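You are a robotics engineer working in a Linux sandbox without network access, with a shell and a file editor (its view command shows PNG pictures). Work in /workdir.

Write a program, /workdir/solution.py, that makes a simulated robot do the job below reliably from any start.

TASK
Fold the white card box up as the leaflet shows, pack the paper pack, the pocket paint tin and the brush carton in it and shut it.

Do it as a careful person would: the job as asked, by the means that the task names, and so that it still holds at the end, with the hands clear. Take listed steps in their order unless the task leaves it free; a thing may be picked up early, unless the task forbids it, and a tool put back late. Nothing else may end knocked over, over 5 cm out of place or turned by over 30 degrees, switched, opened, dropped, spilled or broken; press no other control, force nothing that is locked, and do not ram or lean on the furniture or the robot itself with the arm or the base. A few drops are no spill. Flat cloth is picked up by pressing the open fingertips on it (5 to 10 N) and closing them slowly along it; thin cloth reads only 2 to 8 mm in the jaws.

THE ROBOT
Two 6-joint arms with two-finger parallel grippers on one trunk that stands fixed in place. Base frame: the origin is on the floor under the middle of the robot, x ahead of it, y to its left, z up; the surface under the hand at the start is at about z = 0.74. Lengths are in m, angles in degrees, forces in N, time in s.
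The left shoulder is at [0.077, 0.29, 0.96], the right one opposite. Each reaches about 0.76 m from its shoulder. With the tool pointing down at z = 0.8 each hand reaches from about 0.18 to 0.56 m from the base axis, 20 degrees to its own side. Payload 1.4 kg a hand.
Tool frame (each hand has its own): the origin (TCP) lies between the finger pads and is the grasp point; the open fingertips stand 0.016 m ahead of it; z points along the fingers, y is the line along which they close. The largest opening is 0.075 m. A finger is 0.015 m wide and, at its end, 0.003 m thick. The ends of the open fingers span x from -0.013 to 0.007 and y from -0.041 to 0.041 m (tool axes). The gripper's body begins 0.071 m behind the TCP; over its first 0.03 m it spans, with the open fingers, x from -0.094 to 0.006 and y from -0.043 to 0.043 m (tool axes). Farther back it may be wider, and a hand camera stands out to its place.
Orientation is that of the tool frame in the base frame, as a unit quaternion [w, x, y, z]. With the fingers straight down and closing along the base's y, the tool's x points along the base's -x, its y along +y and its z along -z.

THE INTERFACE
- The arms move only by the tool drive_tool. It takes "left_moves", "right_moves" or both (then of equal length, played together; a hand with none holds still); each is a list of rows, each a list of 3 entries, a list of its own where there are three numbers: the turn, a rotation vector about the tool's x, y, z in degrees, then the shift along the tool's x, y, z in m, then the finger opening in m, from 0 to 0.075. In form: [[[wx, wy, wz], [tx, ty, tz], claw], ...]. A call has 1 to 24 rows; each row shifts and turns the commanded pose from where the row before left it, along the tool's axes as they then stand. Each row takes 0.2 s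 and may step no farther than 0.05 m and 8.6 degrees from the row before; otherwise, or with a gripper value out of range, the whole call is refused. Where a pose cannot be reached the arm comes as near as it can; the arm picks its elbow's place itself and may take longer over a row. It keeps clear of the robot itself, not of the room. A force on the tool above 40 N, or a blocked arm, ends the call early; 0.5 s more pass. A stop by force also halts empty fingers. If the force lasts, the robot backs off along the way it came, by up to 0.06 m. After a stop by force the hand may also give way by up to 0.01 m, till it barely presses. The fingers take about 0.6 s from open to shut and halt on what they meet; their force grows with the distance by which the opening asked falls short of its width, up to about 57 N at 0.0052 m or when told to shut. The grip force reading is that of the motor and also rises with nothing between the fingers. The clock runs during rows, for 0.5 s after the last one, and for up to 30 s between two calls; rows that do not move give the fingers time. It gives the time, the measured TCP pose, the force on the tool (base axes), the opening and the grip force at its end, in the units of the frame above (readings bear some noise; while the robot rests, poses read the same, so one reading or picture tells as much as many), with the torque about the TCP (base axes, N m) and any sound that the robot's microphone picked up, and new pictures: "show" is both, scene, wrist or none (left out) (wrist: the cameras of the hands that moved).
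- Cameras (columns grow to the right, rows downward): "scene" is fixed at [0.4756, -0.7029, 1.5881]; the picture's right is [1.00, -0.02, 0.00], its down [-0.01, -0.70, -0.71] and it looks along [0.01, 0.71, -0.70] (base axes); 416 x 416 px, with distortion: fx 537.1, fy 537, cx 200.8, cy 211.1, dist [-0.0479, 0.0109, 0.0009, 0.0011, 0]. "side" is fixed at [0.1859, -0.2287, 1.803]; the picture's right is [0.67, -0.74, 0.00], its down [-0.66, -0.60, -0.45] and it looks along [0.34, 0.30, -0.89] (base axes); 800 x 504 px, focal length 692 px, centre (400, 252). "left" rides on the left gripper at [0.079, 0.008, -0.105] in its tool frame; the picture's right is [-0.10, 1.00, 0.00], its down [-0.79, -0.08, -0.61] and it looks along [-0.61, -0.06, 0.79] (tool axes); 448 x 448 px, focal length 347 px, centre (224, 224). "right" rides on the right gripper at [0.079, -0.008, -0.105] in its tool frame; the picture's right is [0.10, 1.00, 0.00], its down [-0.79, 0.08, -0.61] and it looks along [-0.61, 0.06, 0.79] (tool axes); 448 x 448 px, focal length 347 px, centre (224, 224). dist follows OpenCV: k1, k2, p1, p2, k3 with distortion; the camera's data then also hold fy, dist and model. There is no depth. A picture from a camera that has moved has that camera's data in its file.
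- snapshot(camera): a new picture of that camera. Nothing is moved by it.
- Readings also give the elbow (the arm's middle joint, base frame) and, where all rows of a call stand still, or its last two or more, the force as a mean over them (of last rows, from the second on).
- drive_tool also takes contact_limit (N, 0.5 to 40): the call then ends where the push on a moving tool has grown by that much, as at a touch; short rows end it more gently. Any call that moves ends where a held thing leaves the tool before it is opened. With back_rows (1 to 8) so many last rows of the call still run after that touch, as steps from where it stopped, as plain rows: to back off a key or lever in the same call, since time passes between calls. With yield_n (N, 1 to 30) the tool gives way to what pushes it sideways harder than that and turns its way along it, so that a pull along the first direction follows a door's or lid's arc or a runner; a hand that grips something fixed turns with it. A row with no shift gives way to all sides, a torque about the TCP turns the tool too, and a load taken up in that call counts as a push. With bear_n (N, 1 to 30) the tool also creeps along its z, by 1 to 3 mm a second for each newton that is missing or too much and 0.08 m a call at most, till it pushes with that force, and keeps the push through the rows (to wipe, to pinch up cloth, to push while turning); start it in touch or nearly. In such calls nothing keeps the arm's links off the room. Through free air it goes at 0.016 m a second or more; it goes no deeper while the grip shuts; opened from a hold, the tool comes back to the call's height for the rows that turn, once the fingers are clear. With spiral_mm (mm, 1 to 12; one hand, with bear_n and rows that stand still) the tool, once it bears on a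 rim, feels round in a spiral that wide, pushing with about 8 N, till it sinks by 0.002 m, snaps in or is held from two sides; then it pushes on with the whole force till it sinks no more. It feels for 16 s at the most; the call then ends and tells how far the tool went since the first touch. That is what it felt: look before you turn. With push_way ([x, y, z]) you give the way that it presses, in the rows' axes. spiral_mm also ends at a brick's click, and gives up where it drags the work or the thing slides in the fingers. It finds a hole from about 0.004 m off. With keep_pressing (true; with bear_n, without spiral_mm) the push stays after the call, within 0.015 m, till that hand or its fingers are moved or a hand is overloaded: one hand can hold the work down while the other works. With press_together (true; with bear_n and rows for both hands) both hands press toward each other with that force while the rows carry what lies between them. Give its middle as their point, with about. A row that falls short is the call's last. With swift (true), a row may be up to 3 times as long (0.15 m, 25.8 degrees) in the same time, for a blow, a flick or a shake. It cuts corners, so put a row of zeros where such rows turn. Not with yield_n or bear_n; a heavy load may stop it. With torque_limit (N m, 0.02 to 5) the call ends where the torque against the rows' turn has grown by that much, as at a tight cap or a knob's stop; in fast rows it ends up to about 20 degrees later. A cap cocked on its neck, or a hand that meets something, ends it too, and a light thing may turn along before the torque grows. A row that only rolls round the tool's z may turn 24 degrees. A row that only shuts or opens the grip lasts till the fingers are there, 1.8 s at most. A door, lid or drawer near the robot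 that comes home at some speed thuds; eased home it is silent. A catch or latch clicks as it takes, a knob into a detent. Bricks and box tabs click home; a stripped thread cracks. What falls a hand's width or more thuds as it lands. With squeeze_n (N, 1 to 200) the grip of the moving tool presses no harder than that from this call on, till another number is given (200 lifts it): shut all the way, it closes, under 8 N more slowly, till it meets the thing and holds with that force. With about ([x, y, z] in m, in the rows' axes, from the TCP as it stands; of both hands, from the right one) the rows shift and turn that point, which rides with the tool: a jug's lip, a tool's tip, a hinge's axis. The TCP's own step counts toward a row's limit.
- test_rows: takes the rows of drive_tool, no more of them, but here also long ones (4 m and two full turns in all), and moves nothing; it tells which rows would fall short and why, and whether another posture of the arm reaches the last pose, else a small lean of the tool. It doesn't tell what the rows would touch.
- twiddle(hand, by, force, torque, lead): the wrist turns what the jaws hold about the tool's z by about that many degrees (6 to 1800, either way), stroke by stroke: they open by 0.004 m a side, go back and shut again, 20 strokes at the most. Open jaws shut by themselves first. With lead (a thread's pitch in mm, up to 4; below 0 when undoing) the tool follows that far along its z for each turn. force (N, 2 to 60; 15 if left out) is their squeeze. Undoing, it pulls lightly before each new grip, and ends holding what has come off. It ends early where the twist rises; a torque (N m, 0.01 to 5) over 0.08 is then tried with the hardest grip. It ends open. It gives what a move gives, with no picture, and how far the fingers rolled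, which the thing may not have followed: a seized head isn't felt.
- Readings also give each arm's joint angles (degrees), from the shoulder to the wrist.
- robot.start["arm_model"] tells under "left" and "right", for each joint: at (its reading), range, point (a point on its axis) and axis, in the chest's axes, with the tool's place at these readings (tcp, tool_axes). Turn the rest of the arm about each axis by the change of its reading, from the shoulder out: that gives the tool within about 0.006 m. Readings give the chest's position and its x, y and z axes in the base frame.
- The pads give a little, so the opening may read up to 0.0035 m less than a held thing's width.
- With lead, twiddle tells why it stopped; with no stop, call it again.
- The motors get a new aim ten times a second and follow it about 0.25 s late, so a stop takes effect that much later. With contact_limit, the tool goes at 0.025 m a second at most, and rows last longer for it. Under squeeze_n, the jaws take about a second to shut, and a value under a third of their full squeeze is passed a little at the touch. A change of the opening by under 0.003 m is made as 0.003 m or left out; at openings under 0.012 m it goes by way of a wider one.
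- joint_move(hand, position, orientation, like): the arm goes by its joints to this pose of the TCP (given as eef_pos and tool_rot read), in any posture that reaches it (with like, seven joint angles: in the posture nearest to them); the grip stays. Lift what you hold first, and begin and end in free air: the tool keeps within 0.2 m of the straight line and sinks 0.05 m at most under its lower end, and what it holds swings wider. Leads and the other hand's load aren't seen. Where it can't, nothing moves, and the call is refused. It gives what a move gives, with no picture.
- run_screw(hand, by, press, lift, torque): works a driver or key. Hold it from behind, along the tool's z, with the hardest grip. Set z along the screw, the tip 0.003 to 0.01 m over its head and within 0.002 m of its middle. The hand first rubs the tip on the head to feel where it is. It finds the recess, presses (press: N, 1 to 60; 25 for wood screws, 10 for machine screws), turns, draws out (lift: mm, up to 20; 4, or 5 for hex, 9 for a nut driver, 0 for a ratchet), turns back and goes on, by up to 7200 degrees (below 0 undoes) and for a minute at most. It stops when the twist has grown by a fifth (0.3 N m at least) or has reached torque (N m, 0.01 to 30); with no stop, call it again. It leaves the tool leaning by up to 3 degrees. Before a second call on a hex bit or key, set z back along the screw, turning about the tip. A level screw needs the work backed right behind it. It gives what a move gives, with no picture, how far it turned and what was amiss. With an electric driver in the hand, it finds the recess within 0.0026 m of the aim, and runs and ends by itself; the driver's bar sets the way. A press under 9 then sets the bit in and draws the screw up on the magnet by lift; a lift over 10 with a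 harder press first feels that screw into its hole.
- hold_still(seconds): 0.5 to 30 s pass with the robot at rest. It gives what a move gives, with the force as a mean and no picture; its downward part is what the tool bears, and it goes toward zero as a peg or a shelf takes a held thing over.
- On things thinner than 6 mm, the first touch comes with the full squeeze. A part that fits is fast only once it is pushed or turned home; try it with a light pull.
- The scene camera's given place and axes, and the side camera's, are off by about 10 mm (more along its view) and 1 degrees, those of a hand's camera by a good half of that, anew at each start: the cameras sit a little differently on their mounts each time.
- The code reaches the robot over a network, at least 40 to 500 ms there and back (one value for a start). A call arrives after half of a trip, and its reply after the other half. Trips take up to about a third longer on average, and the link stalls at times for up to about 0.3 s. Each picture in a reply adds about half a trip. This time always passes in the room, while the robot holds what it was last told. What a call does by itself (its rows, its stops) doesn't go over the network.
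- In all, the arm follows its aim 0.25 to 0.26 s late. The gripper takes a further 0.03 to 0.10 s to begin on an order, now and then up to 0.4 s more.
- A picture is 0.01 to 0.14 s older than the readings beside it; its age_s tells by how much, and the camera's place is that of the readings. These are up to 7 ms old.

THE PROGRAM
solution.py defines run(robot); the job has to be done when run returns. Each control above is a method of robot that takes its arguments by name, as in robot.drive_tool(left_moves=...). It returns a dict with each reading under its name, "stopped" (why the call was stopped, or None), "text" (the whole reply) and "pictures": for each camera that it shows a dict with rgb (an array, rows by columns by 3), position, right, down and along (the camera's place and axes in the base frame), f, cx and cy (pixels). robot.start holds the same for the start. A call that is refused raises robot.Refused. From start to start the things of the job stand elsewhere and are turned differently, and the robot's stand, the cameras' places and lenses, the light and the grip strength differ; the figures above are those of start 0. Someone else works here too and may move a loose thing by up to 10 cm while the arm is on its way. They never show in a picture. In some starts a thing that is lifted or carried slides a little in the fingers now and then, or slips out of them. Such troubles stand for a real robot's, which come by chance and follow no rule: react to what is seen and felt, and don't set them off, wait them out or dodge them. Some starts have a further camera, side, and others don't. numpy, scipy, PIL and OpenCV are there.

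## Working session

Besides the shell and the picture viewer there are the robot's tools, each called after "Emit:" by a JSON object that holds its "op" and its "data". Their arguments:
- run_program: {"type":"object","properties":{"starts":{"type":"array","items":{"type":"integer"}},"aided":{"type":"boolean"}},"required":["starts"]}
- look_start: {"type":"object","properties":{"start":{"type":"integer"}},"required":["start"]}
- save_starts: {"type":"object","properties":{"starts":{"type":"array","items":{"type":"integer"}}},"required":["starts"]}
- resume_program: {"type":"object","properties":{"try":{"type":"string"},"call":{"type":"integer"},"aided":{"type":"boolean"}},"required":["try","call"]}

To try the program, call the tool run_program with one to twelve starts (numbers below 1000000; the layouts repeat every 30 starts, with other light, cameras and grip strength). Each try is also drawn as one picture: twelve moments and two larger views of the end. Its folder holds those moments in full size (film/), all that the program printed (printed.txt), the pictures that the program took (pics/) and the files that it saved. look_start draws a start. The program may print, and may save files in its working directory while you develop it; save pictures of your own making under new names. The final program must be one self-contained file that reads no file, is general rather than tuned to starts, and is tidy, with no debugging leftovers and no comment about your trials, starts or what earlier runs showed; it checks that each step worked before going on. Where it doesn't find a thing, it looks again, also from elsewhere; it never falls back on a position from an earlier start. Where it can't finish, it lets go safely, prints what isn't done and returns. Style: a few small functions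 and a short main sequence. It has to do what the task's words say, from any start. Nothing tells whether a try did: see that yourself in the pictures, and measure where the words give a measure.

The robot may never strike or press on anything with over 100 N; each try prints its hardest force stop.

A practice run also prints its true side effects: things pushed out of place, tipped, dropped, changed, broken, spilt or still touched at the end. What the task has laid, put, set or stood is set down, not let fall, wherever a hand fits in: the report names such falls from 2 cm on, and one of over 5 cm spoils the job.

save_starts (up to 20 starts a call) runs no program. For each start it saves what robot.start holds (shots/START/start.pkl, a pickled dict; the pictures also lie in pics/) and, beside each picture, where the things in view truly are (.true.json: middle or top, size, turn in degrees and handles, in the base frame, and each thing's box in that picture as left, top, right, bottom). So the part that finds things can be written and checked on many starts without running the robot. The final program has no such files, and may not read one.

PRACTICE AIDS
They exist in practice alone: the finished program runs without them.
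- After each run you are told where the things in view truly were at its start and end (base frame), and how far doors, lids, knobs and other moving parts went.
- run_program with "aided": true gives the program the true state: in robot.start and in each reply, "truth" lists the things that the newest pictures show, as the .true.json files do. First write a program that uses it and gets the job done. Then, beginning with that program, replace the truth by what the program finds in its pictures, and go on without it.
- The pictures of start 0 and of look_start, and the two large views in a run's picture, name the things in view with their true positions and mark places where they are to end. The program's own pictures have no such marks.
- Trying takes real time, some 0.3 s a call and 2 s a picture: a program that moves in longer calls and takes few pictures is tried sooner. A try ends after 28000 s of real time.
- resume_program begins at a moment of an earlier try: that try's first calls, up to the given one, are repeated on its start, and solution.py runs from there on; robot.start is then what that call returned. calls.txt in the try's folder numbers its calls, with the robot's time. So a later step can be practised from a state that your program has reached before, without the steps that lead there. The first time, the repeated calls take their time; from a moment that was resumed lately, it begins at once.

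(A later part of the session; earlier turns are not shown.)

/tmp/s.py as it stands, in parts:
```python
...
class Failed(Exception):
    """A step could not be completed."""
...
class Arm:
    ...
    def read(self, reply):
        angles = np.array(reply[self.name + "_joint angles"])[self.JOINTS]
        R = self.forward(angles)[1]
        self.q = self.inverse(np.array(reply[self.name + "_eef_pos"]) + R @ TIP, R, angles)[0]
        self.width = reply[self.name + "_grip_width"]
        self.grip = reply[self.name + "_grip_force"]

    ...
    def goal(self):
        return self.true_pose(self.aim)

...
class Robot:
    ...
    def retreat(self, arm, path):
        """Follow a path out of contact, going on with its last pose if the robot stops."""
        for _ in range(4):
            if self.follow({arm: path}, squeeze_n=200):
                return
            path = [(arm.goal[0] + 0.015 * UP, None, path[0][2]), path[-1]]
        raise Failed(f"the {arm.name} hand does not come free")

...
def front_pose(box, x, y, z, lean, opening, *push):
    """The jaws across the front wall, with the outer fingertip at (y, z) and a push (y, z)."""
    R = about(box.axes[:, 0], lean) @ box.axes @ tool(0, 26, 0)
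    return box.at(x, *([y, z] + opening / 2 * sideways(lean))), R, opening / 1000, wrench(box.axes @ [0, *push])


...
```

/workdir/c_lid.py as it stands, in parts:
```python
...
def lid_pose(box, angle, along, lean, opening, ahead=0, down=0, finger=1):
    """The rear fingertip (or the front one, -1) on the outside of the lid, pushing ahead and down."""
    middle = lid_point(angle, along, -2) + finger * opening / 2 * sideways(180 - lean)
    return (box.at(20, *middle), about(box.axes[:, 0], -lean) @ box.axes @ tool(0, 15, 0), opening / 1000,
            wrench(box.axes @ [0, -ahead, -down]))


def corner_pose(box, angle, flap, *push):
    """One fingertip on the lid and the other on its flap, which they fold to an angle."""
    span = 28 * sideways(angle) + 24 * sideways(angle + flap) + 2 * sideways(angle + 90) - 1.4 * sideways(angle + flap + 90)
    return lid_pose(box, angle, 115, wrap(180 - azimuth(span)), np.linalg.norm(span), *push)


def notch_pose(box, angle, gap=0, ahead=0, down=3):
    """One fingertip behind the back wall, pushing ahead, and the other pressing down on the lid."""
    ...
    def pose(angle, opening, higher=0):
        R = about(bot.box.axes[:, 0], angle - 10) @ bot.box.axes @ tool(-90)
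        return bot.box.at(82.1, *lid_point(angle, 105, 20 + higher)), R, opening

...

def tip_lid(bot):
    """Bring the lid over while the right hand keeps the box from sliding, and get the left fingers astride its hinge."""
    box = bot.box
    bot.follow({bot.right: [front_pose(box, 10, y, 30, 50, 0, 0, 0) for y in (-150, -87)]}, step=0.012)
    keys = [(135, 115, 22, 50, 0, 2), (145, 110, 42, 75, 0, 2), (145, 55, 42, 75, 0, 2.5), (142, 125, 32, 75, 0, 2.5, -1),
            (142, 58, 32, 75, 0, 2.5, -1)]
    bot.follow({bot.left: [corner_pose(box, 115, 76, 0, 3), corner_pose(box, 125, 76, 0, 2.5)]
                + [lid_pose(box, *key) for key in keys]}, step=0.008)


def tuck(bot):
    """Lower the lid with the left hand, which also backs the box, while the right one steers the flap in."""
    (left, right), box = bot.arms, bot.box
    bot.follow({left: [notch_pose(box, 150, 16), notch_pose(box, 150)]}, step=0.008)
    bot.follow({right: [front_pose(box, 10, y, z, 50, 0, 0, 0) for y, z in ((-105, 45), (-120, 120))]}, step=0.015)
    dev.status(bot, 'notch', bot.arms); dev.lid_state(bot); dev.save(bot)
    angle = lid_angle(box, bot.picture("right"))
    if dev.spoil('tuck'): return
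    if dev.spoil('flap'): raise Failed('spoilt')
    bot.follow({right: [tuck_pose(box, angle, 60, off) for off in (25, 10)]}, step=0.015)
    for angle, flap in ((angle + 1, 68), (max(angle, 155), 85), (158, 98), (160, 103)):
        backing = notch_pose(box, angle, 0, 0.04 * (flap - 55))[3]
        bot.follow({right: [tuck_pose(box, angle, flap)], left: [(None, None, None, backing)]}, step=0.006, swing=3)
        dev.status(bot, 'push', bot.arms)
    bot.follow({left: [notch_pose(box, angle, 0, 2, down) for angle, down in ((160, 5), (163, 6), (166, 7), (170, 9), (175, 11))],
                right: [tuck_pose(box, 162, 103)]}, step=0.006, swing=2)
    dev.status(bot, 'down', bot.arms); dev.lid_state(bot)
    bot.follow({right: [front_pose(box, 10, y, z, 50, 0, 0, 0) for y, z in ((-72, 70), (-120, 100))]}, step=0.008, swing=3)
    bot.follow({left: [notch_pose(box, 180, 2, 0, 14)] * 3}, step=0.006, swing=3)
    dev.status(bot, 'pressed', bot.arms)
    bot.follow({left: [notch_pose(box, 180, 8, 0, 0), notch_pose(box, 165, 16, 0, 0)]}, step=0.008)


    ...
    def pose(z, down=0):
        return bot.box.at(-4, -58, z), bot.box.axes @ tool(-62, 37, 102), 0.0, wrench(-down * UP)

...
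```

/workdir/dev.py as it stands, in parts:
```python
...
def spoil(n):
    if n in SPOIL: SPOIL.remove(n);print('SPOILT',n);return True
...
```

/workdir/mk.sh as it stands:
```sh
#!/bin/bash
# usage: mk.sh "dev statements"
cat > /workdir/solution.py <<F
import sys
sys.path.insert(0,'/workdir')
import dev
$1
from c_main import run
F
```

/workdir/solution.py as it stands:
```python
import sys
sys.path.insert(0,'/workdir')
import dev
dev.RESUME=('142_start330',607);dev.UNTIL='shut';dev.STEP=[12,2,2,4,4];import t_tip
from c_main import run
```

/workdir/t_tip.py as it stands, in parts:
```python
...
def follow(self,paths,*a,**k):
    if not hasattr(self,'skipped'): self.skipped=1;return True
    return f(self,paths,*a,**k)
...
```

View /tmp/a.png

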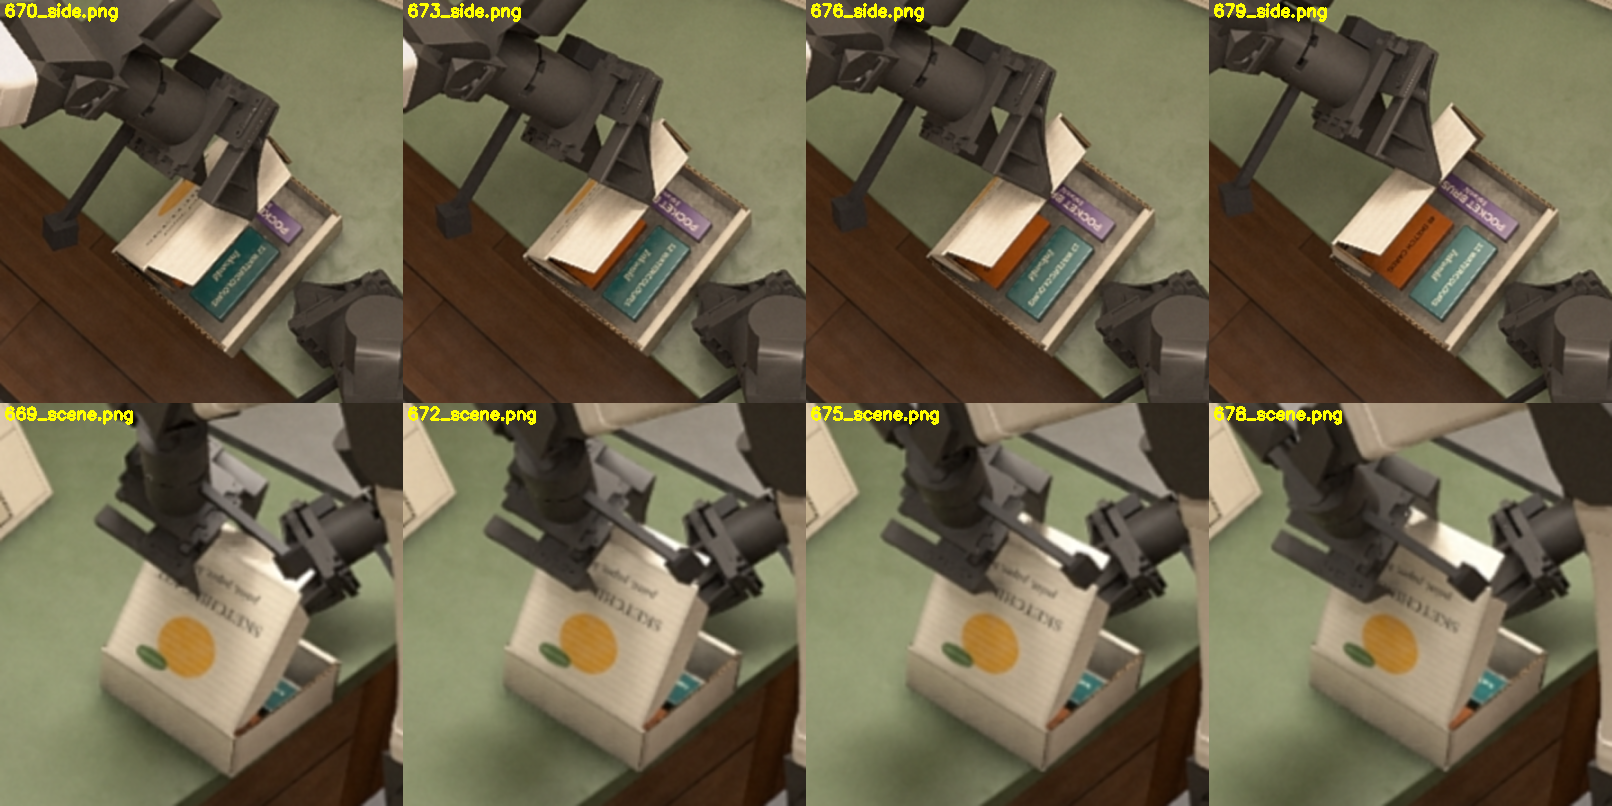

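```bash
cd /workdir && python3 - <<'F'
s=open('c_lid.py').read()
old=s[s.index('def tip_lid(bot):'):s.index('def tuck(bot):')]
new='''def slide_on_lid(bot, path):
    """Move the left hand along the lid; if the lid holds it up, draw it out over the top."""
    arm = bot.left
    if not bot.follow({arm: path}, step=0.008) or arm.pose[0][2] > arm.goal[0][2] + 0.012:
        bot.retreat(arm, [lid_pose(bot.box, angle, along, 30, 75) for angle, along in ((125, 115), (125, 150), (105, 200))])
        raise Failed("the lid is caught between the fingers")


def tip_lid(bot):
    """Bring the lid over while the right hand keeps the box from sliding, and get the left fingers astride its hinge."""
    box = bot.box
    bot.follow({bot.right: [front_pose(box, 10, y, 30, 50, 0, 0, 0) for y in (-150, -87)]}, step=0.012)
    keys = [(135, 115, 22, 50, 0, 2), (145, 115, 45, 50, 0, 2), (145, 55, 45, 75, 0, 2.5)]      # clear the flap before opening
    if dev.spoil('wedge'): keys = [(135, 115, 22, 50, 0, 2), (145, 110, 42, 75, 0, 2), (145, 55, 42, 75, 0, 2.5)]
    slide_on_lid(bot, [corner_pose(box, 115, 76, 0, 3), corner_pose(box, 125, 76, 0, 2.5)] + [lid_pose(box, *key) for key in keys])
    slide_on_lid(bot, [lid_pose(box, 142, along, 32, 75, 0, 2.5, -1) for along in (125, 58)])
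    slide_on_lid(bot, [notch_pose(box, 150, 16), notch_pose(box, 150)])


'''
s=s.replace(old,new).replace("""    bot.follow({left: [notch_pose(box, 150, 16), notch_pose(box, 150)]}, step=0.008)
""","")
open('c_lid.py','w').write(s)
F
./mk.sh "dev.RESUME=('142_start330',607);dev.UNTIL='shut';dev.STEP=[];dev.GO=1;import t_tip"
```

```text
(no output)
```

Emit:
{"op": "resume_program", "data": {"try": "142_start330", "call": 607, "aided": true}}

```text
start 330: the program ran to its end; ended at 1858 s after 819 calls; force stops 1, the hardest at 40 N; side effects: none; picture: runs/147_start330/film.png
truly, at the start (base frame, m): white card box middle [0.475, 0.132, 0.741], turned 18.0 degrees; paper pack middle [0.602, -0.117, 0.748], turned 167.0 degrees; white card box inside top [0.474, 0.134, 0.743], turned 18.0 degrees; pocket paint tin middle [0.498, -0.129, 0.749], turned -110.0 degrees; brush carton middle [0.69, -0.189, 0.748], turned 177.0 degrees; white card box left back ear middle [0.337, 0.193, 0.741], turned to 0.0 degrees (shut 90.0, open 0.0); white card box left side middle [0.368, 0.097, 0.741], turned to 0.0 degrees (shut 90.0, open 0.0); white card box back wall middle [0.443, 0.229, 0.741], turned to -0.0 degrees (shut 90.0, open 0.0); white card box left lid wing middle [0.316, 0.292, 0.741], turned to 0.0 degrees (shut 90.0, open 0.0); white card box lid middle [0.413, 0.32, 0.741], turned to -0.0 degrees (shut 90.0, open 0.0); white card box left front ear middle [0.401, 0.0, 0.741], turned to -0.0 degrees (shut 90.0, open 0.0); white card box front wall middle [0.506, 0.035, 0.741], turned to -0.0 degrees (shut 90.0, open 0.0); white card box right back ear middle [0.549, 0.263, 0.741], turned to 0.0 degrees (shut 90.0, open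 0.0); white card box right side middle [0.581, 0.167, 0.741], turned to -0.0 degrees (shut 90.0, open 0.0); white card box wall top middle [0.515, 0.008, 0.741], turned to -0.0 degrees (shut 90.0, open 0.0); white card box inner wall middle [0.524, -0.018, 0.741], turned to -0.0 degrees (shut 90.0, open 0.0)
truly, at the end (base frame, m): white card box inside top [0.476, 0.171, 0.743], turned -6.0 degrees; brass thumb nut middle [0.419, 0.7, 0.746], turned -90.0 degrees; white card box left lid wing middle [0.394, 0.182, 0.769], turned to 87.9 degrees (shut 90.0, open 0.0); white card box left side middle [0.39, 0.178, 0.767], turned to 89.7 degrees (shut 90.0, open 0.0); white card box back wall middle [0.484, 0.247, 0.767], turned to 87.6 degrees (shut 90.0, open 0.0); brass thumb nut middle [0.419, 0.76, 0.746], turned -90.0 degrees; white card box lid middle [0.477, 0.176, 0.788], turned to 95.0 degrees (shut 90.0, open 0.0)
truly, parts that move: white card box left back ear turns from 90 (shut) to 0 (open) degrees: 0 at the start, 0 to 91.3 on the way, 89.4 at the end; white card box left side turns from 90 (shut) to 0 (open) degrees: 0 at the start, 0 to 91.5 on the way, 89.7 at the end; white card box back wall turns from 90 (shut) to 0 (open) degrees: -0 at the start, -0 to 90.6 on the way, 87.6 at the end; white card box left lid wing turns from 90 (shut) to 0 (open) degrees: 0 at the start, 0 to 94.2 on the way, 87.9 at the end; white card box lid turns from 90 (shut) to 0 (open) degrees: -0 at the start, -0 to 95 on the way, 95 at the end; white card box left front ear turns from 90 (shut) to 0 (open) degrees: -0 at the start, -0 to 89.6 on the way, 89.6 at the end; white card box front wall turns from 90 (shut) to 0 (open) degrees: -0 at the start, -0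 to 89.5 on the way, 89.5 at the end; white card box right back ear turns from 90 (shut) to 0 (open) degrees: 0 at the start, 0 to 94.5 on the way, 94.5 at the end
```

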